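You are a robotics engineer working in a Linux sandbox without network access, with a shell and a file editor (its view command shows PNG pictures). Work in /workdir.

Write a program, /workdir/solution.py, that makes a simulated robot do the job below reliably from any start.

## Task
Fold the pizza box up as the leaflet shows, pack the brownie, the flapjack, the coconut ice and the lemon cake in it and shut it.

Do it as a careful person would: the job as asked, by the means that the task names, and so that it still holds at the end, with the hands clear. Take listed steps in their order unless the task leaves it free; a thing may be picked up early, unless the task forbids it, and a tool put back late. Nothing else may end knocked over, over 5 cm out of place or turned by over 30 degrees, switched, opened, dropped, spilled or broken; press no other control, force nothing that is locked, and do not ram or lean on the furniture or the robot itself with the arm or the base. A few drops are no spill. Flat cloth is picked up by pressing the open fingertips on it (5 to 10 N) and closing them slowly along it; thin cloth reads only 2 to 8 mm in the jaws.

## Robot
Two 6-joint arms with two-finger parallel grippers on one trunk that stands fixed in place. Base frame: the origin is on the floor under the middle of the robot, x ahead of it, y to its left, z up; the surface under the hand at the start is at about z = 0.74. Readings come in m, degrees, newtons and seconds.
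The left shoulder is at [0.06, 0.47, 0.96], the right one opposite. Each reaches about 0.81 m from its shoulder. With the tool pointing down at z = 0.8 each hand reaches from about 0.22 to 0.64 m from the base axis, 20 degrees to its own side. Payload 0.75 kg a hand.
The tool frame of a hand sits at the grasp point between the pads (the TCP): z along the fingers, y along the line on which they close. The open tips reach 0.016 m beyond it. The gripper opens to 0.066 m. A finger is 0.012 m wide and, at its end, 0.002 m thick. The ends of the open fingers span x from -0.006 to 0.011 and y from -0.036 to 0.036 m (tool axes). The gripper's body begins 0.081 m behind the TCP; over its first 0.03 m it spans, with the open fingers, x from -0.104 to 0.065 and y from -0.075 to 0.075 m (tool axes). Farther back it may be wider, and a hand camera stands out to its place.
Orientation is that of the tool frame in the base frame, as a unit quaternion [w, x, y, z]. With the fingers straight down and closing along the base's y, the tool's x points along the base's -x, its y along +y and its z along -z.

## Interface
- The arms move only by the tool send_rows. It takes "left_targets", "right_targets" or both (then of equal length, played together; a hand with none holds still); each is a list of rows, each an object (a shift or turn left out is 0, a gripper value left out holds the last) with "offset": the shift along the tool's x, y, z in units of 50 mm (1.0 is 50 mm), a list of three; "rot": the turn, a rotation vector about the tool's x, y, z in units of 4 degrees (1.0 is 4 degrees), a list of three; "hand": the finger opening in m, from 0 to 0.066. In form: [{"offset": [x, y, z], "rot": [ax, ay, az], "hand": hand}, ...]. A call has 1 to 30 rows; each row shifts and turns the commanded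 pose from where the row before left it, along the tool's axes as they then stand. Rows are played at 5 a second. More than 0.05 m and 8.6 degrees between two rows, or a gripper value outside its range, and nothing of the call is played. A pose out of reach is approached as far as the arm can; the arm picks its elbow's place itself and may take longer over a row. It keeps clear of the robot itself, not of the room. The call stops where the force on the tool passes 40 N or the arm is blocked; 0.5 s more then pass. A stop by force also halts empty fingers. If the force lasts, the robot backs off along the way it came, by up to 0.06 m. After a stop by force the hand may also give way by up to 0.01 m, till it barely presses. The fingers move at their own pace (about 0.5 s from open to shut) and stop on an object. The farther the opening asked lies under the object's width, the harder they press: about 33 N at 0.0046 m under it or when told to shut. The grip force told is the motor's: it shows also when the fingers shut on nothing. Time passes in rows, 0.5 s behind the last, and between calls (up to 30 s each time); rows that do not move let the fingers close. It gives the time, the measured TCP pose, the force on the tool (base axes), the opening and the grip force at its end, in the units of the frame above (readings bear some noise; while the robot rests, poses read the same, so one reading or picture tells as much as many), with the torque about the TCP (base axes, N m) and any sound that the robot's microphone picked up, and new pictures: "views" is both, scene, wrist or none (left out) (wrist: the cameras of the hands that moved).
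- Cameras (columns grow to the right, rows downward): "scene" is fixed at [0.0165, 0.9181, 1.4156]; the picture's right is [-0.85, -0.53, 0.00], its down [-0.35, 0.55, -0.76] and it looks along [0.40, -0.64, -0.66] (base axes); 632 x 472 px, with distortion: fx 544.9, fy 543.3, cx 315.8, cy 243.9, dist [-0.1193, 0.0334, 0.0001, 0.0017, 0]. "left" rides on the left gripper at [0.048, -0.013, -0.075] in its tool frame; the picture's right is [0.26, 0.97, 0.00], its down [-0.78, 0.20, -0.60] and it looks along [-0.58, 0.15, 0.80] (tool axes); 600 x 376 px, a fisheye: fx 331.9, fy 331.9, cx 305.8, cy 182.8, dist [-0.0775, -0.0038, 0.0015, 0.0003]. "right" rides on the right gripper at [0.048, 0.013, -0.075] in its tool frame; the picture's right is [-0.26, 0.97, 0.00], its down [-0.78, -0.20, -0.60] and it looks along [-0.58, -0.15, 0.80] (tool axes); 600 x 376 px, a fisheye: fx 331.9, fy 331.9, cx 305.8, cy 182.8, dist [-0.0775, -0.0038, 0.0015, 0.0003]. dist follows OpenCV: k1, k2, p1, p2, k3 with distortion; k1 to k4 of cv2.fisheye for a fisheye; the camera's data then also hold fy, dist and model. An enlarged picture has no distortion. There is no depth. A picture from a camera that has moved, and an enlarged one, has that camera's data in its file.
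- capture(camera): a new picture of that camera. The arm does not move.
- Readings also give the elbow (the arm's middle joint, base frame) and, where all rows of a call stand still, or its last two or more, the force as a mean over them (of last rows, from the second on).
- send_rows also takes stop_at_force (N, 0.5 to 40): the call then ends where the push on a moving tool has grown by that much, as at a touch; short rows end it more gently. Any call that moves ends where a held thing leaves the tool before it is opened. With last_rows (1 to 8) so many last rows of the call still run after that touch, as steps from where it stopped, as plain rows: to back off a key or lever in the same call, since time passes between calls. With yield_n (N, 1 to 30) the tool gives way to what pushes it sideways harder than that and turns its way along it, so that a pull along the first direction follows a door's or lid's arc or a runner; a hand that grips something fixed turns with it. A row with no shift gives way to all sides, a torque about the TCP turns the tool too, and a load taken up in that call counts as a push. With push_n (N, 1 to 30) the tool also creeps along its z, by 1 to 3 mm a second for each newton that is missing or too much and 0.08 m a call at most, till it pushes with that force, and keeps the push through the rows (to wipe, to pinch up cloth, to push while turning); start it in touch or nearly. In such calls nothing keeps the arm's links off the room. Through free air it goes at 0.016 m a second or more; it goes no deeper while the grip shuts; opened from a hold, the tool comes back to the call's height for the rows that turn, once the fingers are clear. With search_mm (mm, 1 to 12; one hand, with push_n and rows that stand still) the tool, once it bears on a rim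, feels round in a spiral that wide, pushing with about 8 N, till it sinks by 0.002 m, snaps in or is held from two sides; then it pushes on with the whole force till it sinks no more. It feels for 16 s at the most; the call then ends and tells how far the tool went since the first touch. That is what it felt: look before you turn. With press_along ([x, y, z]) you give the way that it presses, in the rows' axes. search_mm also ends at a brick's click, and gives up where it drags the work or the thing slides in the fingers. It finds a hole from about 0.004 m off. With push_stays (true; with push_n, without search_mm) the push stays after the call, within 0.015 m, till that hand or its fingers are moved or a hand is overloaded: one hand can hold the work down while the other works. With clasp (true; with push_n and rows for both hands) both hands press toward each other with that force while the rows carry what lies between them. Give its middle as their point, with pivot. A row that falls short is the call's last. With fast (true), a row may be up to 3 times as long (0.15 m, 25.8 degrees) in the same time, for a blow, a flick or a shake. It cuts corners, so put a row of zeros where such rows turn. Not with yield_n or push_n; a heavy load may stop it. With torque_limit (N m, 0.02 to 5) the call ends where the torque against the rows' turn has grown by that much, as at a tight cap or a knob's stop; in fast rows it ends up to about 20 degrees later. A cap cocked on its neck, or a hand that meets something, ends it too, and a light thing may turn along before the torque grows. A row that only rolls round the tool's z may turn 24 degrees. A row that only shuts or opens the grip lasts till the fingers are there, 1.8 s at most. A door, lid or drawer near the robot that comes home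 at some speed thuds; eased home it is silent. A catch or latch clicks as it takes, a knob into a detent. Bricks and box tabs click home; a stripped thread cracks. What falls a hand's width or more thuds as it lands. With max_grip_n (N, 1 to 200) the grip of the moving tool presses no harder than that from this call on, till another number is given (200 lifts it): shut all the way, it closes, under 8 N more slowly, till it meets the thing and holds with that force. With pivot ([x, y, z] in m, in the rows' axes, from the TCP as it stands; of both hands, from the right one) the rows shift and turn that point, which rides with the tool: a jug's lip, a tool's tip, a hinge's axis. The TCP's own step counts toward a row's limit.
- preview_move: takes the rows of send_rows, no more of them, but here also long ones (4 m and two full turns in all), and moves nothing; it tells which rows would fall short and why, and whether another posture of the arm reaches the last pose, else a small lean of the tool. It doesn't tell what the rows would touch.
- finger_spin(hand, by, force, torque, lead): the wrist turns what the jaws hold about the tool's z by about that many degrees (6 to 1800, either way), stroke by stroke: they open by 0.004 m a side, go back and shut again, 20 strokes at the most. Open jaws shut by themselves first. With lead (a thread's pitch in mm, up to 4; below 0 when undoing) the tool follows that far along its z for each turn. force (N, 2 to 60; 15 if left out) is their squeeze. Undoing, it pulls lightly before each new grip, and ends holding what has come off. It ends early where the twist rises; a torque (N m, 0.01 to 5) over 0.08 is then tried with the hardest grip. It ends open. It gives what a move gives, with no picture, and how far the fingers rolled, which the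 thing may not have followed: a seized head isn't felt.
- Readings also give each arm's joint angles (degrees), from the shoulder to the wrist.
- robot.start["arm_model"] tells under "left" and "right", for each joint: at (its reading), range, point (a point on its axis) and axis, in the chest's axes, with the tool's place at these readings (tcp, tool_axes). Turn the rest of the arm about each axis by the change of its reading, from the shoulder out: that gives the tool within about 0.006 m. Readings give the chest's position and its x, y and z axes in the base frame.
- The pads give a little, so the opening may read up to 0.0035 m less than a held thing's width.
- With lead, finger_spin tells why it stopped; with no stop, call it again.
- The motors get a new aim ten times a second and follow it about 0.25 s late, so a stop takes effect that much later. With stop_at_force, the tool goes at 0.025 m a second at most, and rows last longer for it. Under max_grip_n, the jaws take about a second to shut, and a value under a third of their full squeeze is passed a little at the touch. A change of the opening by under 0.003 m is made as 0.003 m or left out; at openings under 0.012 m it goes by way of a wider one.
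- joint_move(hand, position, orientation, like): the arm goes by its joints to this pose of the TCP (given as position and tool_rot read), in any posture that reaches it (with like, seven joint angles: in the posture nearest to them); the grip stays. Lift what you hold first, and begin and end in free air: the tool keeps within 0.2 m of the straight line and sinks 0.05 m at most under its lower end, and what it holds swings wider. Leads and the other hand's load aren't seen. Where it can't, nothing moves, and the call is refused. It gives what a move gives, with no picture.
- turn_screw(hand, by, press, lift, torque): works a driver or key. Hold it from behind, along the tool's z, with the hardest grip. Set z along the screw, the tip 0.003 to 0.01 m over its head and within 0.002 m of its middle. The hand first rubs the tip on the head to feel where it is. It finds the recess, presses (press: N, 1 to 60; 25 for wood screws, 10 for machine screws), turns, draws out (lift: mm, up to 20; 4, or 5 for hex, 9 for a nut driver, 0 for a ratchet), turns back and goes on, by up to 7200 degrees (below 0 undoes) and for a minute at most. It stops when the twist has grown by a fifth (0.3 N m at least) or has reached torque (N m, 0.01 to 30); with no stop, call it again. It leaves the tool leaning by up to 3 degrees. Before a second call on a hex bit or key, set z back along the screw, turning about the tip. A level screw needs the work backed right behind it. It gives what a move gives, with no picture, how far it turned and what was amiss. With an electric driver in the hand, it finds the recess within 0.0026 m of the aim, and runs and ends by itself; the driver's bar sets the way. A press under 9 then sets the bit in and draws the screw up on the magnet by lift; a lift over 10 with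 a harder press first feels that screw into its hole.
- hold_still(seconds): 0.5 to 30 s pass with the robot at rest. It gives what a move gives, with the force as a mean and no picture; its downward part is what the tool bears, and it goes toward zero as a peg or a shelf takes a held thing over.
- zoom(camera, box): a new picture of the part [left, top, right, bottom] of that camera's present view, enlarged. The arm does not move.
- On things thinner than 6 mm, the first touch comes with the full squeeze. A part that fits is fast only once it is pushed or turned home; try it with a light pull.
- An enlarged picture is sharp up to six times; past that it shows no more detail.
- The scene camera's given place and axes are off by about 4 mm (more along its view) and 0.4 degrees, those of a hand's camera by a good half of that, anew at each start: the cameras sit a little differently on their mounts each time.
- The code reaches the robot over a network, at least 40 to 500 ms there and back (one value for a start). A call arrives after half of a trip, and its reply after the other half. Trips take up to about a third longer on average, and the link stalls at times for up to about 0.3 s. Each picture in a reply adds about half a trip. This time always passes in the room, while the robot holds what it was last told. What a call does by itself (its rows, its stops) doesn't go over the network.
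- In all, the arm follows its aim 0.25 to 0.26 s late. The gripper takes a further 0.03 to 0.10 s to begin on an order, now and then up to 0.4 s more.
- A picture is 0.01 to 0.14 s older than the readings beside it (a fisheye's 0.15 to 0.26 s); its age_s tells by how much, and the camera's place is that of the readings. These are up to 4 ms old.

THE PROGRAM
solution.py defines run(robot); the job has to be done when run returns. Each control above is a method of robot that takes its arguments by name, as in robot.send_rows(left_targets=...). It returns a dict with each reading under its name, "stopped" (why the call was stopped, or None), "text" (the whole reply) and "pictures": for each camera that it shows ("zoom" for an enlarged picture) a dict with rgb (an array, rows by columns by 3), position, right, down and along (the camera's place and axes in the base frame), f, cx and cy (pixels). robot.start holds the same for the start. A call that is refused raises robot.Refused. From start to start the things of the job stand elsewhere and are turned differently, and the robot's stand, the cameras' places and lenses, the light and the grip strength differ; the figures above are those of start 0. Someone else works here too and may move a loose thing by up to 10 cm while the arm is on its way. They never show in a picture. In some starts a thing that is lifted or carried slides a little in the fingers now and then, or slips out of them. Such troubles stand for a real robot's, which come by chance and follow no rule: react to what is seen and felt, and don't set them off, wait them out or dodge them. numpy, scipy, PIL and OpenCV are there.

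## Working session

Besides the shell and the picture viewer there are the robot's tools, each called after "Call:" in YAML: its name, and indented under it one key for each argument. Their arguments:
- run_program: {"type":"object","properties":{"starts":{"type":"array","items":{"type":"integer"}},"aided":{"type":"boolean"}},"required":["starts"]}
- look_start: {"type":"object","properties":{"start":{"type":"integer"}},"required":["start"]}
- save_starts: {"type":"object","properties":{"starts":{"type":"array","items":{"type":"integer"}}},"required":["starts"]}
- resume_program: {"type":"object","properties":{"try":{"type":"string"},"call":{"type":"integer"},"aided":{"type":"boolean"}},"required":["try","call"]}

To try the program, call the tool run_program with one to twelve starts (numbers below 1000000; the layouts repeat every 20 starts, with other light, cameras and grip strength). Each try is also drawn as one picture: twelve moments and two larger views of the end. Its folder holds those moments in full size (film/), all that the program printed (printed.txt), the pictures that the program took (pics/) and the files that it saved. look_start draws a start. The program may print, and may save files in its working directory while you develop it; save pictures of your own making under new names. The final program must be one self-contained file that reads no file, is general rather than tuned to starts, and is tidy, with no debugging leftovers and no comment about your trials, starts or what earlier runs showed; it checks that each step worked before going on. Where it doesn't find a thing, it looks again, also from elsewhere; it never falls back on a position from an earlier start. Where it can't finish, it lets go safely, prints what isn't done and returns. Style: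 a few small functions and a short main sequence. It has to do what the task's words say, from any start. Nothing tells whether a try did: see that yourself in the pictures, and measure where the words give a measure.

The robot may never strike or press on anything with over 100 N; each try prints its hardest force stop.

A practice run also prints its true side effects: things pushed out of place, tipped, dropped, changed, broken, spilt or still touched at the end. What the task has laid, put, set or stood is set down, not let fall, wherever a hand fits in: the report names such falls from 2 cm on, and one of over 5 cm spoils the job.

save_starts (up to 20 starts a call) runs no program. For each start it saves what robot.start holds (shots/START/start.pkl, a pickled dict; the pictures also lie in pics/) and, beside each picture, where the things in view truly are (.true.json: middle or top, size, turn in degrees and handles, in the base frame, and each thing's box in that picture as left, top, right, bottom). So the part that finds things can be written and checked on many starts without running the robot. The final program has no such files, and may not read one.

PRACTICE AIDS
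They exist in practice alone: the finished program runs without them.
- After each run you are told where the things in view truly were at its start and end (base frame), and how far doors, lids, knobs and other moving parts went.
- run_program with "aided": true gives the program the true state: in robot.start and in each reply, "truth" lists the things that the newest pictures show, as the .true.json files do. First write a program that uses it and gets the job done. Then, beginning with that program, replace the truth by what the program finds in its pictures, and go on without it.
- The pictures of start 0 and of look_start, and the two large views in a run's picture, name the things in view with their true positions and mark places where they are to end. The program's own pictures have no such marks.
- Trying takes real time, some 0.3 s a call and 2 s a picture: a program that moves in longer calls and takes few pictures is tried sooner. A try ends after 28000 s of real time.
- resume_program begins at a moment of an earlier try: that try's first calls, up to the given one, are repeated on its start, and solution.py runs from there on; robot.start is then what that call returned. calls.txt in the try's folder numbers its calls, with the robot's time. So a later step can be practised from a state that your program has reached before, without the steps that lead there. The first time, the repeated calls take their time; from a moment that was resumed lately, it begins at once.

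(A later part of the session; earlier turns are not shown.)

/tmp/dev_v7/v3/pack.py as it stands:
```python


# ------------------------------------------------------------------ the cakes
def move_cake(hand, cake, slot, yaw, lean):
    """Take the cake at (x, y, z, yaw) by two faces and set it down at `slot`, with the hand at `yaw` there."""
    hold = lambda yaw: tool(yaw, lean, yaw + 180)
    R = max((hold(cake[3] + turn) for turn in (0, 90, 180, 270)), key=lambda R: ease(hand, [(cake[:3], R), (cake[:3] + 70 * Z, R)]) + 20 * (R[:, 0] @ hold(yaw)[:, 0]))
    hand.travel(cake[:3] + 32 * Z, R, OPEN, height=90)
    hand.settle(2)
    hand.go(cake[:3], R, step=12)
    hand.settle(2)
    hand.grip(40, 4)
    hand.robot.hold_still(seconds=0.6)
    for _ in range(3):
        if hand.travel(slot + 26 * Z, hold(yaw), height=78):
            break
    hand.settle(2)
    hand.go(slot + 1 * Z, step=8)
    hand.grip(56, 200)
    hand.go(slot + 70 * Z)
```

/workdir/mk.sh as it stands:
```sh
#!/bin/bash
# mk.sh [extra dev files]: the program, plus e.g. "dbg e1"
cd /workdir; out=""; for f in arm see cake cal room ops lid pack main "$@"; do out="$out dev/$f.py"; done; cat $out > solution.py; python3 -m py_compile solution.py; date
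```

```bash
cd /workdir; cat dev/see.py; cat dev/pack.py
```

```text
# ------------------------------------------------------------------ the box as hinged panels
def mirrored(half):
    return half + [(-u, v) for u, v in half[::-1]]


def make_panels():
    """name: (parent, middle of its crease, direction from the crease outward, outline), all as laid flat."""
    panels = {
        'floor': (None, (0, 0), 0, mirrored([(86.5, -91.6), (86.5, 91.6)])),
        'front': ('floor', (0, -91.6), -90, mirrored([(88.5, -142.6), (88.5, -91.6)])),
        'top': ('front', (0, -142.6), -90, mirrored([(84.5, -149.3), (84.5, -142.6)])),
        'inner': ('top', (0, -149.3), -90, mirrored([(31, -198), (32, -201), (64, -201), (65, -198), (82, -198),
                                                     (84.5, -149.3)])),
        'back': ('floor', (0, 91.6), 90, mirrored([(87, 91.6), (87, 143)])),
        'lid': ('back', (0, 143), 90, mirrored([(81.6, 143), (81.6, 316)])),
        'flap': ('lid', (0, 316), 90, mirrored([(78, 316), (66.5, 358.5)]))}
    wing = [(81.6, 150), (91, 151.5), (99, 156), (108, 166), (117, 179), (126, 196), (126, 293), (81.6, 309.5)]
    ear = [(90, 88.3), (136.5, 88.3), (136.5, 127), (126, 147.5), (90, 147.5)]
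    for name, s in (('near', -1), ('far', 1)):
        outline = [(86.5 * s, -88.3), (138 * s, -88.3), (138 * s, 88.3), (86.5 * s, 88.3)]
        panels[f'{name} side'] = ('floor', (86.5 * s, 0), 90 - 90 * s, outline)
        panels[f'{name} wing'] = ('lid', (81.6 * s, 245), 90 - 90 * s, [(u * s, v) for u, v in wing])
        for end, e in (('front', -1), ('back', 1)):
            panels[f'{name} {end} ear'] = (f'{name} side', (113 * s, 88.3 * e), 90 * e, [(u * s, v * e) for u, v in ear])
    return panels


def edge_points(outline):
    """Points along an outline in the card's middle plane, with their outward normals."""
    corners = np.c_[outline, np.full(len(outline), 1.5)]
    sense = np.sign(cv2.contourArea(np.float32(outline), True))
    found = [(a + (b - a) * s / norm(b - a), sense * np.cross(b - a, Z) / norm(b - a))
             for a, b in zip(corners, np.roll(corners, -1, 0)) for s in np.arange(3, norm(b - a) - 2, 4)]
    return np.array(found).transpose(1, 0, 2)


PANELS = make_panels()
NAMES = list(PANELS)
EDGES = [edge_points(outline) for *_, outline in PANELS.values()]
EDGE_OWNER = np.concatenate([np.full(edge.shape[1], i) for i, edge in enumerate(EDGES)])
EDGE_POINT, EDGE_NORMAL = np.concatenate(EDGES, 1)


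class Box:
    """Where the box lies (x, y, yaw), how far each of its creases is folded, and how sure that is."""

    def __init__(self, place, folds=None):
        self.place, self.folds, self.doubts = np.array(place, float), dict(folds or dict.fromkeys(NAMES, 0.0)), {}

    def expect(self, name, fold, doubt):
        self.folds[name], self.doubts[name] = fold, doubt
        if not doubt:
            del self.doubts[name]

    def axes(self):
        return rot(Z, self.place[2])

    def at(self, u, v, z=0):
        return vec(*self.place[:2], 0) + self.axes() @ vec(u, v, z)

    def frames(self):
        """For each panel, the turn and shift that take it from the flat blank into the world."""
        frames = {None: (self.axes(), self.at(0, 0))}
        for name, (parent, crease, outward, _) in PANELS.items():
            (R, t), pivot = frames[parent], vec(*crease, 1.5)
            fold = rot(vec(sin(outward), -cos(outward), 0), self.folds[name])
            frames[name] = R @ fold, t + R @ (pivot - fold @ pivot)
        return [np.array([frames[name][k] for name in NAMES]) for k in (0, 1)]

    def point(self, name, u, v, z=1.5):
        """Where the point (u, v, z) of the flat blank now is, on the named panel."""
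        R, t = (part[NAMES.index(name)] for part in self.frames())
        return R @ vec(u, v, z) + t

    def top(self):
        return self.edges(Z)[0][:, 2].max()

    def edges(self, eye, which=slice(None)):
        """Edge points as they show from `eye`, their outward normals and the directions they run in."""
        R, t = (part[EDGE_OWNER[which]] for part in self.frames())
        p, out = np.einsum('nij,nj->ni', R, EDGE_POINT[which]) + t, np.einsum('nij,nj->ni', R, EDGE_NORMAL[which])
        face = R[:, :, 2] * np.sign(np.sum(R[:, :, 2] * (eye - p), 1))[:, None]
        return p + 1.5 * face * (np.sum(out * (eye - p), 1) < 0)[:, None], out, np.cross(face, out)

    def covers(self, eye, points):
        """Whether the rays from `eye` through the points meet the box."""
        hit = np.zeros(len(points), bool)
        for (*_, outline), R, t in zip(PANELS.values(), *self.frames()):
            o, d = (eye - t) @ R, (points - eye) @ R
            s = (1.5 - o[2]) / (d[:, 2] + 1e-9)
            corners = cv2.convexHull(np.float32(outline))[:, 0]
            a, b = np.roll(corners, -1, 0) - corners, (o + s[:, None] * d)[:, None, :2] - corners
            hit |= (s > 0) & np.all(a[:, 0] * b[..., 1] > a[:, 1] * b[..., 0], 1)
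        return hit

    def outline(self, eye):
        """The edge points on the box's silhouette from `eye`, and unit steps from them away from the box."""
        p, out, along = self.edges(eye)
        away = np.cross(along, p - eye)
        away *= (np.sign(np.sum(away * out, 1)) / norm(away))[:, None]
        inside, outside, farther = self.covers(eye, np.concatenate([p + s * away for s in (-3.5, 3, 7)])).reshape(3, -1)
        which = np.flatnonzero(inside & ~outside & ~farther)
        return which, p[which], away[which]


# ------------------------------------------------------------------ seeing the box
CARD = vec(215, 182, 135)


class View:
    """A hand camera's picture. `kind` is 1 on card, -1 on the table and 0 elsewhere."""

    def __init__(self, picture, hand):
        self.picture, self.hand, self.q = picture, hand, hand.q.copy()
        self.develop()

    def develop(self):
        """Apply the hand's calibration as it now stands."""
        self.eye, self.axes = self.hand.camera(self.q, self.hand.offsets, self.hand.mount_error)
        self.rgb = cv2.GaussianBlur(np.float32(self.picture['rgb'] * self.hand.gains), (0, 0), 0.7)
        self.contrast = self.rgb[..., 0] - self.rgb[..., 2]
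        self.warmth = self.contrast / (self.rgb.sum(2) + 60)
        self.kind = np.float32(self.warmth > 0.08) - np.float32(self.warmth < -0.04)

    def balance(self):
        """Take the camera's colour cast from the card, if the picture shows enough of it."""
        card = self.rgb[(self.warmth > 0.07) & (self.picture['rgb'].max(2) < 250)]
        if len(card) > 25000:
            gains = self.hand.gains * CARD / np.median(card, 0)
            self.hand.gains = gains / gains.mean()
            self.develop()
        return self

    def project(self, points, nudge=np.zeros(6)):
        """Pixels of world points; `nudge` shifts and turns the camera about the hand's fingertips."""
        pivot = self.eye + self.axes @ vec(0, 30, 100)
        d = ((points - pivot - nudge[:3]) @ rot(nudge[3:]) + pivot - self.eye) @ self.axes
        r, c = norm(d[..., :2]) + 1e-9, self.picture
        t = np.minimum(np.arctan2(r, d[..., 2]), 1.5)
        t = t * np.polyval([*c['dist'][3::-1], 1], t * t) / r
        return d[..., :2] * t[..., None] * (c['f'], c['fy']) + (c['cx'], c['cy'])

    def sample(self, image, pixels, order=1):
        return ndimage.map_coordinates(image, [pixels[..., 1], pixels[..., 0]], order=order)

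    def agreement(self, box):
        """How many points of the box's silhouette have card just inside and table just outside, and how many have not."""
        _, p, away = box.outline(self.eye)
        inside, outside = (self.sample(self.kind, self.project(p + s * away), 0) for s in (-3, 3))
        return np.sum((inside > 0) & (outside < 0)), np.sum((inside < 0) | (outside > 0))

    def score(self, box):
        return np.subtract(*self.agreement(box))

    def search(self, box, reach, spin):
        """The box at the best of a grid of places around its own."""
        _, p, away = box.outline(self.eye)
        steps = np.arange(-reach, reach + 1, 10.0)
        shifts = np.stack(np.meshgrid(steps, steps, [0]), -1).reshape(-1, 1, 3)
        centre, best = box.at(0, 0), (-np.inf, 0)
        for turn in np.arange(-spin, spin + 1, 3.0):
            inside, outside = (self.sample(self.kind, self.project(
                (p[::4] + s * away[::4] - centre) @ rot(Z, turn).T + centre + shifts), 0) for s in (-9, 9))
            scores = np.sum((inside > 0) & (outside < 0), 1) - 0.5 * np.sum((inside < 0) | (outside > 0), 1)
            if scores.max() > best[0]:
                best = scores.max(), vec(*shifts[scores.argmax(), 0, :2], turn)
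        return Box(box.place + best[1], box.folds)

    def edge_offsets(self, pixels, normals, reach):
        """Distances along the normals to the nearest change from card to table (NaN where there is none)."""
        steps = np.arange(-reach - 3, reach + 3.1, 0.5)
        line = pixels[:, None] + steps[:, None] * normals[:, None]
        contrast, kind = self.sample(self.contrast, line), self.sample(self.kind, line, 0)
        slope = contrast[:, 4:-8] - contrast[:, 8:-4]
        strength = np.where((kind[:, :-12] > 0) & (kind[:, 12:] < 0), slope, 0) * (1 - 0.3 * abs(steps[6:-6]) / reach)
        rows, best = np.arange(len(pixels)), np.clip(strength.argmax(1), 1, slope.shape[1] - 2)
        before, at, after = (slope[rows, best + k] for k in (-1, 0, 1))
        fine = np.clip(0.5 * (before - after) / np.minimum(before - 2 * at + after, -1e-3), -1, 1)
        return np.where(strength[rows, best] > 10, steps[6:-6][best] + 0.5 * fine, np.nan)

    def fit(self, box, place_sd, camera_sd, fold_sd):
        """Fit the box's place, its folds and the camera to the silhouette.

        Returns the fitted box, the camera's nudge, the covariance and the number of edge points that agree."""
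        names = list(fold_sd)
        sd = np.r_[np.repeat(place_sd, (2, 1)), np.repeat(camera_sd, 3), [fold_sd[name] for name in names]]
        x = np.zeros(len(sd))
        model = lambda x: Box(box.place + x[:3], {**box.folds, **{n: box.folds[n] + d for n, d in zip(names, x[9:])}})
        for reach in (30, 20, 12, 7, 4, 3):
            which, p, away = model(x).outline(self.eye)
            pixels = self.project(p, x[3:9])
            normals = self.project(p + away, x[3:9]) - pixels
            normals /= norm(normals)[:, None] + 1e-9
            offsets = self.edge_offsets(pixels, normals, reach)
            which, pixels, normals, offsets = (a[np.isfinite(offsets)] for a in (which, pixels, normals, offsets))
            J = np.transpose([np.sum((self.project(model(y).edges(self.eye, which)[0], y[3:9]) - pixels) * normals, 1)
                              for y in x + 1e-4 * np.eye(len(x))]) / 1e-4
            step, scale = np.zeros(len(x)), max(0.6, reach / 6)
            for _ in range(10):
                weight = 0.3 / (scale ** 2 + (offsets - J @ step) ** 2)
                information = J.T @ (J * weight[:, None]) + np.diag(sd ** -2.0)
                step = np.linalg.solve(information, J.T @ (weight * offsets) - x / sd ** 2)
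            x = x + step
        return model(x), x[3:9], np.linalg.inv(information), np.sum(abs(offsets - J @ step) < 1.2)

    def refold(self, box, name, doubt):
        """The box with one fold at the angle, near its own, that matches the picture best."""
        trials = [(Box(box.place, {**box.folds, name: box.folds[name] + change}), change)
                  for change in np.arange(-3 * doubt, 3 * doubt + 1, 4) if box.folds[name] + change > -20]
        return max(trials, key=lambda trial: self.score(trial[0]) - (trial[1] / doubt) ** 2)[0]

    def follow(self, box, reach=60, spin=12):
        """Bring the box's place and folds up to date, if the picture shows it well; tells whether it does."""
        fits = []
        for seen in (box, self.search(box, reach, spin)):
            seen = self.fit(seen, (8, 3), (0.5, 0.15), {})[0]
            for name in (name for name, doubt in box.doubts.items() if doubt > 8):
                seen = self.refold(seen, name, box.doubts[name])
            fits.append(self.fit(seen, (8, 3), (0.5, 0.15), box.doubts))
        seen, _, covariance, _ = fits[int(self.score(fits[1][0]) > self.score(fits[0][0]) + 6)]
        agreeing, against = self.agreement(seen)
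        if agreeing < 30 or against > 0.2 * agreeing:
            return False
        box.place, box.folds = seen.place, seen.folds
        box.doubts = dict(zip(box.doubts, np.maximum(3.5, np.sqrt(np.diag(covariance)[9:]))))
        return True


# ------------------------------------------------------------------ the cakes
SLOTS = {'brownie': (33, 32), 'flapjack': (-33, 32), 'coconut ice': (33, -28), 'lemon cake': (-33, -28)}
LOOKOUTS = ((330, -170, 0), (400, -300, 60), (420, -100, -70), (260, -260, 0), (300, -40, -50), (300, -360, 50))


def survey(bench):
    """Calibrate the arms on the flat blank, find the cakes and map the table."""
    bench.right.park()
    bench.box, views = calibrate([bench.left, bench.right])
    for view in views:
        view.develop()
    for i, (x, y, yaw) in enumerate(LOOKOUTS):
        bench.right.travel(vec(x, y, 220), tool(yaw), OPEN)
        views.append(bench.right.look())
        if i >= 2:
            bench.cakes, match = find_cakes([view for view in views if view.hand is bench.right])
            if match > 0.4:
                bench.table = Table(views, bench.box, bench.cakes.values())
                return
    raise Trouble('the cakes are not to be seen clearly')


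def cake_grips(hand, cake, lean):
    """The four ways to stand at a cake at (x, y, z, yaw) with the fingers on two of its faces."""
    return {(hand, lean, i): [(hand, [(vec(*cake[:2], z), tool(yaw, lean, yaw + 180), OPEN, FREE) for z in (80, cake[2])])]
            for i, yaw in enumerate(cake[3] + vec(90, 0, 180, -90))}


def in_box(box, cake):
    return abs((cake[:3] - box.at(0, 0)) @ box.axes())[:2].max() < 62


def spot(bench, hand, name):
    """Look for a cake round where it is thought to be, and note its place; tells whether it is seen."""
    view = hand.look()
    cake, _ = find_cake([view], name, bench.cakes[name], 150, bench.cakes[name][2] - THICK / 2)
    base = 3 if in_box(bench.box, cake) else SLAB * (bench.table.off_slab(cake) < 0)
    cake, match = find_cake([view], name, cake, 15, base)
    if match > 0.35:
        bench.cakes[name] = cake
    return match > 0.35


def seek(bench, name):
    """Search the slab, the box and the table between them for a cake that is not where it was."""
    box, right = bench.box, bench.right
    bench.left.park()
    for x, y, yaw in ((*(bench.cakes[name][:2] - (30, 60)), 60), (box.place[0] - 30, -60, 90), *LOOKOUTS):
        with suppress(Stopped):
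            right.travel(vec(x, y, 170), tool(yaw), OPEN)
            if spot(bench, right, name):
                return
    raise Trouble(f'the {name} is not to be seen')


def take(bench, hand, lean, name):
    """Line the hand up over a cake, checking by eye, and grip it gently; returns the pose in which it was gripped."""
    grips = cake_grips(hand, bench.cakes[name], lean)
    yaw = bench.cakes[name][3] + (90, 0, 180, -90)[bench.choose(grips)[2]]
    hand.travel(bench.cakes[name][:3] + 28 * Z, tool(yaw, lean, yaw + 180), OPEN)
    for _ in range(4):
        hand.settle(2)
        aimed = bench.cakes[name]
        if not spot(bench, hand, name):
            seek(bench, name)
            break
        cake = bench.cakes[name]
        turn = (cake[3] - yaw + 45) % 90 - 45
        p, R, yaw = cake[:3], tool(yaw + turn, lean, yaw + turn + 180), yaw + turn
        hand.go(p + 28 * Z, R)
        if norm(cake[:2] - aimed[:2]) < 6 and abs(turn) < 8:
            hand.go(p, R, step=12)
            hand.grip(36, 4)
            hand.play([(hand.aim, None, FREE)] * 2)
            if 38 < hand.gap < 52:
                return p, R
            break
    raise Stopped(f'the {name} is not in the fingers')


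def release(hand, p, R):
    hand.go(p + Z, R, step=8)
    hand.grip(56, 200)
    hand.go(p + 30 * Z, R)


def pack_cake(bench, name):
    box, view = bench.box, (0, 60)
    slot = lambda: np.r_[box.at(*SLOTS[name], 3 + THICK / 2), box.place[2]]

    def step():
        reach = {(hand, lean): bench.room(cake_grips(hand, bench.cakes[name], lean))
                 for hand in (bench.right, bench.left) for lean in (24, 12, 30)}
        styles = [style for style, room in reach.items() if room >= min(ENOUGH, max(reach.values()))]
        puts = lambda: {key: way for hand, lean in styles for key, way in cake_grips(hand, slot(), lean).items()}
        bench.inspect(*view)
        hand, lean, i = bench.prepare(puts, *view)
        p, R = puts()[hand, lean, i][0][1][1][:2]
        hand.other.park()
        source = take(bench, hand, lean, name)
        try:
            hand.travel(p + 64 * Z, R, height=78)
            hand.settle(2)
        except Stopped:
            hand.travel(source[0] + 20 * Z, source[1], height=78)
            release(hand, *source)
            raise
        if hand.gap > 38:
            release(hand, p, R)
        bench.cakes[name] = slot()
        hand.go(p + 70 * Z, R, OPEN)
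        if not spot(bench, hand, name):
            bench.cakes[name] = np.r_[(p + source[0]) / 2, 0]
            seek(bench, name)

    bench.persist(f'the {name} is not in the box', lambda: in_box(box, bench.cakes[name]), step, 5)
```

```bash
cd /workdir; cat dev/arm.py; cat dev/cal.py dev/cake.py; cat sum.sh tr.sh lg.sh
```

```text
"""Fold the pizza box, pack the four cakes and shut it.

Lengths are in mm and angles in degrees. The world frame is the base frame with z = 0 on the table.
The box frame has its origin in the middle of the box's floor, v toward the lid and u across.
"""
import re
from contextlib import suppress
from itertools import cycle

import cv2
import numpy as np
from scipy import ndimage
from scipy.optimize import least_squares
from scipy.spatial.transform import Rotation

X, Y, Z = np.eye(3)
TABLE = 740.0
DOWN = np.diag([-1.0, 1.0, -1.0])
OPEN = 66.0


class Trouble(Exception):
    """A step that cannot be done."""


class Stopped(Trouble):
    """A move that was cut short."""


def rot(axis, degrees=1.0):
    return Rotation.from_rotvec(np.multiply.outer(degrees, axis), degrees=True).as_matrix()


def rotvec(R):
    return Rotation.from_matrix(R).as_rotvec(degrees=True)


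def sin(degrees):
    return np.sin(np.radians(degrees))


def cos(degrees):
    return np.cos(np.radians(degrees))


def atan(y, x):
    return np.degrees(np.arctan2(y, x))


def norm(v):
    return np.linalg.norm(v, axis=-1)


def vec(*values):
    return np.array(values, float)


# ------------------------------------------------------------------ arms
UPPER, FORE, WRIST = np.hypot(60, 300), 300.0, 199.7
TIP = vec(2.5, 0, 16)
FLANGE = np.array([[0, 0, 1], [0, 1, 0], [-1, 0, 0.0]])
LIMITS = np.array([[-175, 175], [-102, 68], [24, 176], [-172, 172], [8, 124], [-172, 172.0]])
NEUTRAL = vec(0, 0, 90, 0, 60, 0)
STIFFNESS = vec(43, 265, 227, 10, 60, 10)
SAG = vec(0, 2.3, 2.0, 5, 4, 0)


def tool(yaw, lean=0, toward=0):
    """Fingers down, turned by `yaw`, with the wrist leaning toward the compass direction `toward`."""
    return rot(vec(-sin(toward), cos(toward), 0), lean) @ rot(Z, yaw) @ DOWN


def shoulder(side):
    return vec(60, 470 * side, 960 - TABLE)


def kinematics(side, q):
    """The point between the fingertips, the tool's axes, and each joint's axis and place."""
    p, R, joints = shoulder(side), np.eye(3), []
    links = (0 * X, vec(60, 0, 300), 0 * X, FORE * X, 0 * X, WRIST * X + FLANGE @ TIP)
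    for axis, angle, link in zip((-side * Z, Y, Y, -side * X, Y, -side * X), q - vec(0, 0, 90, 0, 0, 0), links):
        joints.append((R @ axis, p))
        R = R @ rot(axis, angle)
        p = p + R @ link
    return p, R @ FLANGE, np.array(joints)


def posture(side, p, R, near=NEUTRAL):
    """The joint angles that put the fingertips at p with axes R, with the wrist's rolls nearest to `near`."""
    w = p - R @ (TIP + WRIST * Z) - shoulder(side)
    d = np.clip(norm(w), 10, UPPER + FORE - 1e-3)
    heading, rise = atan(w[..., 1], w[..., 0]), atan(w[..., 2], norm(w[..., :2]))
    a = np.degrees(np.arccos((UPPER ** 2 + d ** 2 - FORE ** 2) / (2 * UPPER * d)))
    b = np.degrees(np.arccos((FORE ** 2 + d ** 2 - UPPER ** 2) / (2 * FORE * d)))
    M = (rot(Y, rise - b) @ rot(Z, -heading) @ R @ FLANGE.T).T
    q = np.stack([-side * heading, 90 - rise - a - atan(60, 300), a + b + atan(60, 300), -side * atan(M[0, 1], -M[0, 2]),
                  atan(np.hypot(M[0, 1], M[0, 2]), M[0, 0]), -side * atan(M[1, 0], M[2, 0])], -1)
    return near + (q - near + 180) % 360 - 180


def slack(q):
    """Degrees left to the nearest joint limit or to a straight wrist."""
    return np.minimum(q - LIMITS[:, 0], LIMITS[:, 1] - q).min(-1)


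def hull(gap):
    """The outermost points of a hand, from its fingertips' middle in tool axes."""
    half = [(x * (6 + 0.34 * z), gap / 2 + 2 + 0.38 * z, -z) for z in (25, 48, 66) for x in (1, -1)]
    half += [(16, 75, -88), (-20, 75, -88), (16, 75, -114), (-20, 75, -114),
             (63, 28, -86), (63, 28, -110), (-110, 22, -105), (-114, 22, -150), (0, 35, -216)]
    return np.array(half + [(x, -y, z) for x, y, z in half])


def push(force, lever=0 * X):
    """The load of a force (N) that the hand is to exert at `lever` from the fingertips' middle."""
    return np.r_[force, np.cross(lever, force) / 1000]


FREE = push(0 * X)


class Hand:
    """One arm, commanded in true poses: joint offsets, sag, friction and softness are allowed for.

    A waypoint is (fingertips' middle, tool axes, opening, load), with the load as `push` gives it."""

    def __init__(self, robot, name):
        self.robot, self.name, self.side = robot, name, 1 if name == 'left' else -1
        self.offsets, self.mount_error, self.gains = np.zeros(6), np.zeros(6), np.ones(3)
        self.opening, self.parked, self.height, self.other = OPEN, False, 110, None
        self.read(robot.start)
        picture, (p, R, _) = robot.start['pictures'][name], kinematics(self.side, self.q)
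        axes = np.transpose([picture['right'], picture['down'], picture['along']])
        self.mount = (R.T @ (1000 * np.array(picture['position']) - TABLE * Z - p),
                      R.T @ Rotation.from_matrix(axes).as_matrix())
        self.sync()

    def read(self, reply):
        get = lambda key: np.array(reply[f'{self.name}_{key}'])
        R = Rotation.from_quat(get('tool_rot'), scalar_first=True).as_matrix()
        self.q = posture(self.side, 1000 * get('position') - TABLE * Z + R @ TIP, R, np.delete(get('joint angles'), 2))
        self.reply, self.force, self.moment = reply, get('ft_force'), get('moment')
        self.gap, self.squeeze = 1000 * get('opening'), get('gripper_force')

    def sync(self):
        """Command the pose that the arm is in, so that the rows have a known pose to count from."""
        self.aim, self.target, self.load, self.lead, self.trim = self.q, self.q, FREE, np.zeros(6), np.zeros(6)
        self.sent = self.q + self.give(self.q, FREE)[0]
        p, R, _ = kinematics(self.side, self.sent)
        with suppress(self.robot.Refused):
            self.read(self.robot.joint_move(
                hand=self.name, position=list((p - R @ TIP + TABLE * Z) / 1000), like=list(np.insert(self.sent, 2, 0)),
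                orientation=list(Rotation.from_matrix(R).as_quat(scalar_first=True))))

    def give(self, q, load):
        """How far each joint must be commanded past q to bear the arm and the load, and the play of its friction."""
        p, R, joints = kinematics(self.side, q)
        tip, mass = (np.cross(joints[:, 0], point - joints[:, 1]) / 1000 for point in (p, p - 116 * R[:, 2]))
        bend = np.degrees(np.c_[tip, joints[:, 0]] @ load / STIFFNESS)
        return SAG * mass[:, 2] + bend, vec(0.23, 1.58 * abs(mass[1, 2]), 0.45, 0.17, 0.13, 0.3)

    def pose(self):
        return kinematics(self.side, self.q + self.offsets)[:2]

    def goal(self):
        return kinematics(self.side, self.aim + self.offsets)[:2]

    def camera(self, q, offsets, mount_error):
        p, R, _ = kinematics(self.side, q + offsets)
        return p + R @ (self.mount[0] + mount_error[:3]), R @ rot(mount_error[3:]) @ self.mount[1]

    def rows(self, q, opening, load):
        """One row to the joint angles q, or two where one would be too long."""
        give, play = self.give(q, load)
        self.lead = np.clip(self.lead + 7 * (q + self.trim - self.target), -play, play)
        self.target = q + self.trim
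        p0, R0, _ = kinematics(self.side, self.sent)
        self.aim, self.load, self.sent = q, load, q + give + self.trim + self.lead
        p1, R1, _ = kinematics(self.side, self.sent)
        shift, turn = R0.T @ (p1 - R1 @ TIP - p0 + R0 @ TIP), rotvec(R0.T @ R1)
        n = int(max(norm(shift) / 49, norm(turn) / 8.5)) + 1
        grip = {} if opening is None else {'hand': float(np.clip(opening, 0, OPEN)) / 1000}
        self.opening = self.opening if opening is None else opening
        return [{'offset': list(shift @ rot(turn, i / n) / 50 / n), 'rot': list(turn / 4 / n), **grip} for i in range(n)]

    def steps(self, waypoints, step):
        """Joint angles, opening and load for each row along straight lines through the waypoints."""
        q, p0, R0, g0, f0 = self.aim + self.offsets, *self.goal(), self.opening, self.load
        for p, R, g, f in waypoints:
            r, t = rotvec(R @ R0.T), 0
            dt = full = 1 / np.ceil(max(norm(p - p0) / step, norm(r) / 7.6, norm(f - f0) / 3.5, 0.1))
            while t < 1 - 1e-6:
                s = min(1, t + dt)
                then = posture(self.side, p0 + s * (p - p0), rot(r, s) @ R0, q)
                if slack(then - self.offsets) < min(0, slack(q - self.offsets) - 0.5):
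                    raise Stopped(f'the {self.name} arm cannot reach far enough')
                if abs(then - q).max() > 16:
                    dt /= 2
                    continue
                q, t, dt = then, s, min(full, 2 * dt)
                yield q - self.offsets, None if g is None else g0 + s * (g - g0), f0 + s * (f - f0)
            p0, R0, g0, f0 = p, R, g0 if g is None else g, f

    def play(self, steps, **options):
        """Play the steps, going on after a slip in the fingers; tells whether there was none."""
        steps, self.parked = list(steps), False
        rows = [(i, row) for i, step in enumerate(steps) for row in self.rows(*step)]
        for first in range(0, len(rows), 30):
            owners, targets = zip(*rows[first:first + 30])
            reply = self.robot.send_rows(**{self.name + '_targets': list(targets)}, **options)
            self.read(reply)
            if reply['stopped'] or 'out of reach' in reply['text']:
                self.sync()
                if f'{self.other.name} hand' in (reply['stopped'] or ''):
                    self.other.read(reply)
                    self.other.sync()
                slip = re.search(r'(?:row (\d+).*)?held thing left', reply['stopped'] or '')
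                if not slip:
                    raise Stopped(f'the {self.name} arm was held up')
                self.play(steps[owners[int(slip[1] or 0) - 1]:], **options)
                return False
        if norm(self.load[:3]) > 12 and norm(self.force) < 4:
            self.sync()
            raise Stopped(f'the {self.name} hand presses on nothing')
        return True

    def move(self, *waypoints, step=35, **options):
        return self.play(self.steps(waypoints, step), **options)

    def go(self, p, R=None, opening=None, load=FREE, **options):
        return self.move((p, self.goal()[1] if R is None else R, opening, load), **options)

    def grip(self, opening, newtons):
        return self.play([(self.aim, opening, self.load)], max_grip_n=newtons)

    def travel(self, p, R, opening=None, height=None):
        """Go up, swing across above the work by the joints, and go down to p."""
        (here, attitude), height = self.goal(), height or self.height
        steps = list(self.steps([(vec(*here[:2], height), attitude, None, FREE)], 40)) if here[2] < height - 5 else []
        start = (steps[-1][0] if steps else self.aim) + self.offsets
        end = posture(self.side, vec(*p[:2], max(height, p[2])), R)
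        if slack(end - self.offsets) < 0:
            raise Stopped(f'the {self.name} arm cannot reach far enough')
        way = [kinematics(self.side, q) for q in np.linspace(start, end, 11)]
        pace = max(max(norm(a[0] - b[0]) / 42, norm(rotvec(a[1].T @ b[1])) / 7.8) for a, b in zip(way, way[1:]))
        for q in np.linspace(start, end, int(max(10 * pace, abs(end - start).max() / 16)) + 2)[1:]:
            point, axes, _ = kinematics(self.side, q)
            steps.append((posture(self.side, vec(*point[:2], max(height, point[2])), axes, q) - self.offsets, opening, FREE))
        self.trim = np.zeros(6)
        self.play(steps)
        if norm(self.pose()[0] - self.goal()[0]) > 12:
            self.sync()
            self.play(steps[-1:])
        if p[2] < height:
            self.go(p, R)

    def park(self):
        if not self.parked:
            self.travel(vec(280, 410 * self.side, 240 + 30 * self.side), tool(0), OPEN, max(140, self.height, self.goal()[0][2]))
            self.parked = True

    def retreat(self):
        """Ease the grip, and draw back and up out of whatever the hand was doing."""
        p, R = self.pose()
        if p[2] < 110:
            with suppress(Stopped):
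                self.go(p, R)
                self.grip(min(OPEN, self.gap + 28), 200)
            with suppress(Stopped):
                self.move(*[(p - 15 * R[:, 2] + z * Z, R, None, FREE) for z in (0, 115 - p[2])])

    def settle(self, tolerance=2):
        """Correct what is left between the hand and its goal."""
        for _ in range(3):
            (p, _), (goal, R) = self.pose(), self.goal()
            if norm(goal - p) < tolerance:
                return
            self.trim = self.trim + posture(self.side, goal + 0.7 * (goal - p), R, self.aim) - self.offsets - self.aim
            self.play([(self.aim, None, self.load)])

    def look(self):
        self.play([(self.aim, None, self.load)])
        return View(self.robot.capture(camera=self.name)['pictures'][self.name], self)


# ------------------------------------------------------------------ calibration
# Viewpoints: x and y from the box's middle, z, then yaw, lean and the direction of the lean.
SURVEY = {'left': [(-100, 110, 170, 0, 0, 0), (-40, 220, 130, -90, 0, 0), (-10, 320, 150, -120, 20, 90),
                   (-50, 100, 120, -90, 35, 0), (20, 100, 120, -90, 35, 180), (-50, 0, 130, 0, 30, 90),
                   (-50, 40, 130, 90, 10, 90), (-50, 200, 140, 90, 30, 90), (-80, 260, 140, 0, 25, -90)],
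          'right': [(-80, -250, 200, 60, 10, -110), (-40, -260, 130, 90, 0, 0), (-80, -170, 130, 0, 30, -90),
                    (-50, -150, 130, -90, 40, -110), (0, -220, 150, 130, 20, 180), (-120, -220, 140, 45, 20, 0)]}
LEAFLET_SLOPE = 0.36


def look_from(hand, box, p, R):
    """Look from p or near it: within reach, and no farther out than the blank shows the table to be clear."""
    points = p + hull(OPEN) @ R.T
    p[0] = max(240, p[0] - max(0, np.max(points[:, 0] - LEAFLET_SLOPE * points[:, 2]) - max(450, box.place[0] + 100)))
    spots = np.linspace(p, vec(min(p[0], 330), 380 * hand.side, p[2]), 20)
    hand.travel(spots[np.minimum(slack(posture(hand.side, spots, R)), 6).argmax()], R, OPEN)
    return hand.look().balance()


def sighting(view, box):
    """The camera's pose in the box frame, measured in one picture of the flat blank, with its covariance."""
    _, nudge, covariance, support = view.fit(box, (0.01, 0.01), (20, 5), {})
    pivot, R = view.eye + view.axes @ vec(0, 30, 100) + nudge[:3], rot(nudge[3:]) @ view.axes
    noise = covariance[3:9, 3:9] + np.diag(np.repeat([0.9, 0.2], 3) ** 2)
    B = box.axes()
    return view, (pivot - box.at(0, 0)) @ B, B.T @ R, np.linalg.inv(np.linalg.cholesky(noise)), support


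def adjust(hands, box, sightings):
    """Find the joint offsets, camera mounts and box place that explain the sightings; returns their misfits."""
    def misfits(x):
        B, errors = rot(Z, x[2]), []
        for view, pivot, R, whiten, _ in sightings:
            eye, axes = view.hand.camera(view.q, *x[3:].reshape(2, 2, 6)[hands.index(view.hand)])
            shift = B @ pivot + vec(*x[:2], 0) - eye - axes @ vec(0, 30, 100)
            errors.append(whiten @ np.r_[shift, rotvec(B @ R @ axes.T)])
        return np.reshape(errors, (-1, 6))

    sd = np.tile(np.repeat([2.5, 2.5, 0.3], (6, 3, 3)), 2)
    x = np.r_[box.place, np.ravel([(hand.offsets, hand.mount_error) for hand in hands])]
    x = least_squares(lambda x: np.r_[misfits(x).ravel(), x[3:] / sd], x, loss='soft_l1', f_scale=2, ftol=1e-4).x
    box.place = x[:3]
    for hand, (offsets, mount_error) in zip(hands, x[3:].reshape(2, 2, 6)):
        hand.offsets, hand.mount_error = offsets, mount_error
    return norm(misfits(x))


def calibrate(hands):
    """Find the flat blank and use it as a target for both arms and their cameras; returns it and the pictures."""
    for y in (240, 140, 340):
        for hand in hands:
            hand.offsets, hand.mount_error = np.zeros(6), np.zeros(6)
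        hands[0].travel(vec(270, y, 260), tool(0), OPEN)
        views, sightings = [hands[0].look().balance()], []
        box = views[0].search(Box((350, 200, 0)), 200, 45)
        for hand in hands:
            for x, y, z, *attitude in SURVEY[hand.name]:
                views.append(look_from(hand, box, box.at(0, 0) + (x, y, z), tool(*attitude)))
                best = max((sighting(views[-1], seen) for seen in (box, views[-1].search(box, 50, 9))), key=lambda s: s[-1])
                sightings += [best] * int(best[-1] > 40)
                misfits = adjust(hands, box, sightings)
            hand.park()
        if np.sum(misfits < 6) >= 13:
            return box, views
    raise Trouble('the flat box is not to be seen clearly')


# ------------------------------------------------------------------ seeing the cakes
CAKE, THICK, SLAB = 48, 22, 8
# name: least hue, greatest hue, least chroma, and how far down from its top the cake has that colour
COLOURS = {'brownie': (10, 52, 0.17, THICK), 'flapjack': (52, 74, 0.47, THICK),
           'coconut ice': (-35, 5, 0.09, THICK / 2), 'lemon cake': (76, 115, 0.08, THICK)}


def cake_evidence(view, name):
    """1 where the picture has the cake's colour, -1 where it has another, 0 where it is dark or burnt out."""
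    red, green, blue = np.moveaxis(np.log(view.rgb + 8), 2, 0)
    hue, chroma = atan(green - blue, red - green), np.hypot(green - blue, red - green)
    low, high, least, _ = COLOURS[name]
    clear = view.picture['rgb'].min(2) < 250
    return np.where((low < hue) & (hue < high) & (chroma > least), 1.0, -1.0 * (view.rgb[..., 1] > 90)) * clear


def find_cake(views, name, middle, reach, base=SLAB):
    """The best square of the cake's colour within reach of `middle`: (x, y, height of its middle, yaw), and its match."""
    cell = 1 + (reach > 100)
    steps = np.arange(-reach - 40, reach + 40.1, cell)
    grid = np.stack(np.meshgrid(middle[0] + steps, middle[1] + steps, [base + THICK], indexing='ij'), -1)[:, :, 0]
    total, count = 0, 0.2
    for view in views:
        evidence, weight = cake_evidence(view, name), (view.eye[2] / norm(grid - view.eye)) ** 4
        seen = np.mean([view.sample(evidence, view.project(grid - depth * Z)) for depth in (0, COLOURS[name][3])], 0)
        total, count = total + weight * seen, count + weight * (seen != 0)
    patch, best = np.mgrid[-40:41:cell, -40:41:cell, :1][..., 0].T.swapaxes(0, 1), (-np.inf,)
    for yaw in np.arange(0, 90, 1.5 * cell):
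        out = abs(patch @ rot(Z, yaw)).max(2) - CAKE / 2
        inside, around = np.clip(0.5 - out / cell, 0, 1), np.clip(0.5 - (out - 5) / cell, 0, 1)
        kernel = 0.7 * inside / inside.sum() - 0.3 * (around - inside) / (around - inside).sum()
        match = cv2.filter2D(total / count, -1, kernel, borderType=cv2.BORDER_CONSTANT)
        best = max(best, (match.max(), *grid.reshape(-1, 3)[match.argmax(), :2], base + THICK / 2, yaw))
    return vec(*best[1:]), best[0]


def find_cakes(views):
    """The four cakes, sought round the one that shows best, and the second worst of their matches."""
    surest = max((find_cake(views, name, (430, -150), 260) for name in list(COLOURS)[:3]), key=lambda found: found[1])[0]
    found = {name: find_cake(views, name, surest, 130) for name in COLOURS}
    return {name: cake for name, (cake, _) in found.items()}, sorted(match for _, match in found.values())[1]


#!/usr/bin/env python3
"""sum.sh [starts...] (env R run, S first stage regex, V=1 verbose): compact summary of a run's logs"""
import sys,re,os,glob
run=os.environ.get('R') or sorted(os.listdir('/workdir/runs'))[-1][:3]
for d in sorted(glob.glob(f'/workdir/runs/{run}_start*'),key=lambda d:int(d.split('start')[1])):
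    n=d.split('start')[1]
    if sys.argv[1:] and n not in sys.argv[1:]: continue
    out,old,on,place=f'\n#{n}',{},not os.environ.get('S'),None
    gauge=(0,0,0)
    for f in sorted(glob.glob(f'/workdir/runs/*_start{n}/log.txt')):
        g=re.findall(r'cal place \[(.*)\]',open(f).read())
        if g and f.split('/')[3][:3]<=run: gauge=[float(x) for x in g[0].split()]
    for l in open(d+'/log.txt'):
        l=l.strip(); add=''
        if l.startswith('---'):
            if os.environ.get('S') and re.search(os.environ['S'],l): on=True
            if os.environ.get('E') and re.search(os.environ['E'],l): on=False
            add='\n '+l[4:].replace('fold_','')+':'
        elif l.startswith('--'): add=' |'
        elif l.startswith(('seen','UNSEEN')):
            m=re.search(r'(\d+) \[(.*?)\] e(\S+) n(\S+) ?(.*)',l); p=[int(x) for x in m[2].split(',')]; e=[int(x)-round(g) for x,g in zip(m[3].split(','),gauge)]
            if l[0]=='U': add+=f' UNSEEN{m[1]}({m[4]})'
            if not place or max(abs(a-b) for a,b in zip(p,place))>12: add+=f' [{m[2]}]'
            place=p
            if max(abs(e[0]),abs(e[1]),2*abs(e[2]))>4 and l[0]=='s': add+=' e'+','.join(map(str,e))
            for k,v,err in re.findall(r'(\w+)=(-?\d+)(?:\((\S+)\))?',m[5]):
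                v,err=int(v),int(err or 0); o=old.get(k,(0,0))
                if abs(v-o[0])>(2 if v<10 else 6) or abs(err)>7 and abs(err-o[1])>5: add+=f' {k}={v}'+(f'({err:+})' if err else ''); old[k]=v,err
        elif l.startswith('STOP '): add=' STOP'+(re.findall(r'at (\d+) N',l) or ['slip'])[0]
        elif l.startswith('STOPPED'): add=' NOREACH' if 'reach' in l else ''
        elif l.startswith('REACH'): add=' GUARD'+l.split()[1]
        elif l.startswith('HEARD'): add=' '+re.search(r'heard: ([^\'"]*)',l)[1]
        elif l.startswith('reached'): add=' r'+l.split()[1]
        elif l.startswith('room'): w=l.split(); add=f' room{w[1]},{w[2]}' if min(int(w[1]),int(w[2]))<2 else ''
        elif l.startswith('carry'): add=' >pull' if 'pull' in l else ' >'
        elif l.startswith('CKPT'): add=' @'+l.split()[2]
        elif l.startswith('cal place'): add=' '+l[10:]
        elif l.startswith(('TROUBLE','MOVED','REFUSED','cake','File','Error')): add=' '+l[:150]
        if on or l.startswith('TROUBLE'): out+=add
    print(out,end='')
print()
#!/usr/bin/env python3
"""tr.sh [starts]: one line per crease: gap/squeeze:Fz:angle for each loaded step (env R, S)"""
import sys,re,os,glob
run=os.environ.get('R') or sorted(os.listdir('/workdir/runs'))[-1][:3]
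for d in sorted(glob.glob(f'/workdir/runs/{run}_start*')):
    n=d.split('start')[1]
    if sys.argv[1:] and n not in sys.argv[1:]: continue
    out,on=f'#{n}',False
    for l in open(d+'/log.txt'):
        l=l.strip()
        if l.startswith('-- '): on=bool(re.search(os.environ.get('S','.'),l)); out+='\n'+l[3:]+':' if on else ''
        if not on: continue
        m=re.match(r'l#\d+ @\S+ e(\S+) F(\S+) .* g(\S+)/(\d+)(.*)',l)
        if m:
            F=[int(x) for x in m[2].split(',')]; a=re.findall(r'(NS|FS|I|fw|nw|fl|F)=(-?\d+)',m[5])
            if F[2]>8 and float(m[3])<64: out+=f' {float(m[3]):.0f}/{m[4]}'+(f':{F[2]}' if os.environ.get('V') else '')
            if a: out+='>'+','.join(x[1] for x in a)
        elif l.startswith('STOP '): out+=' STOP'+(re.findall(r'at (\d+) N',l) or ['slip'])[0]
        elif l.startswith('REACH'): out+=' GUARD'
        elif l.startswith('share'): out+=' s'+l[6:]
        elif l.startswith('reached'): out+=' |'
        elif l.startswith('seen'): out+=' '+re.search(r'\[.*?\]',l)[0]
    print(out)
#!/bin/bash
# lg.sh [start] : log of the newest run (env N,F,W,G=grep pattern,R=run)
n=${R:-$(ls /workdir/runs | tail -1 | cut -c1-3)}
for d in /workdir/runs/${n}_start${1:-*}; do echo "== $d"; sed 's/stopped (\(left\|right\) hand): the held thing left.*/SLIP/' $d/log.txt | grep -E -e "${G:-.}" | cut -c1-${W:-170} | tail -n +${F:-1} | head -${N:-80}; done
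```

```bash
cd /workdir; ./mk.sh dbg e1
```

```text
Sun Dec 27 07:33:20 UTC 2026
```

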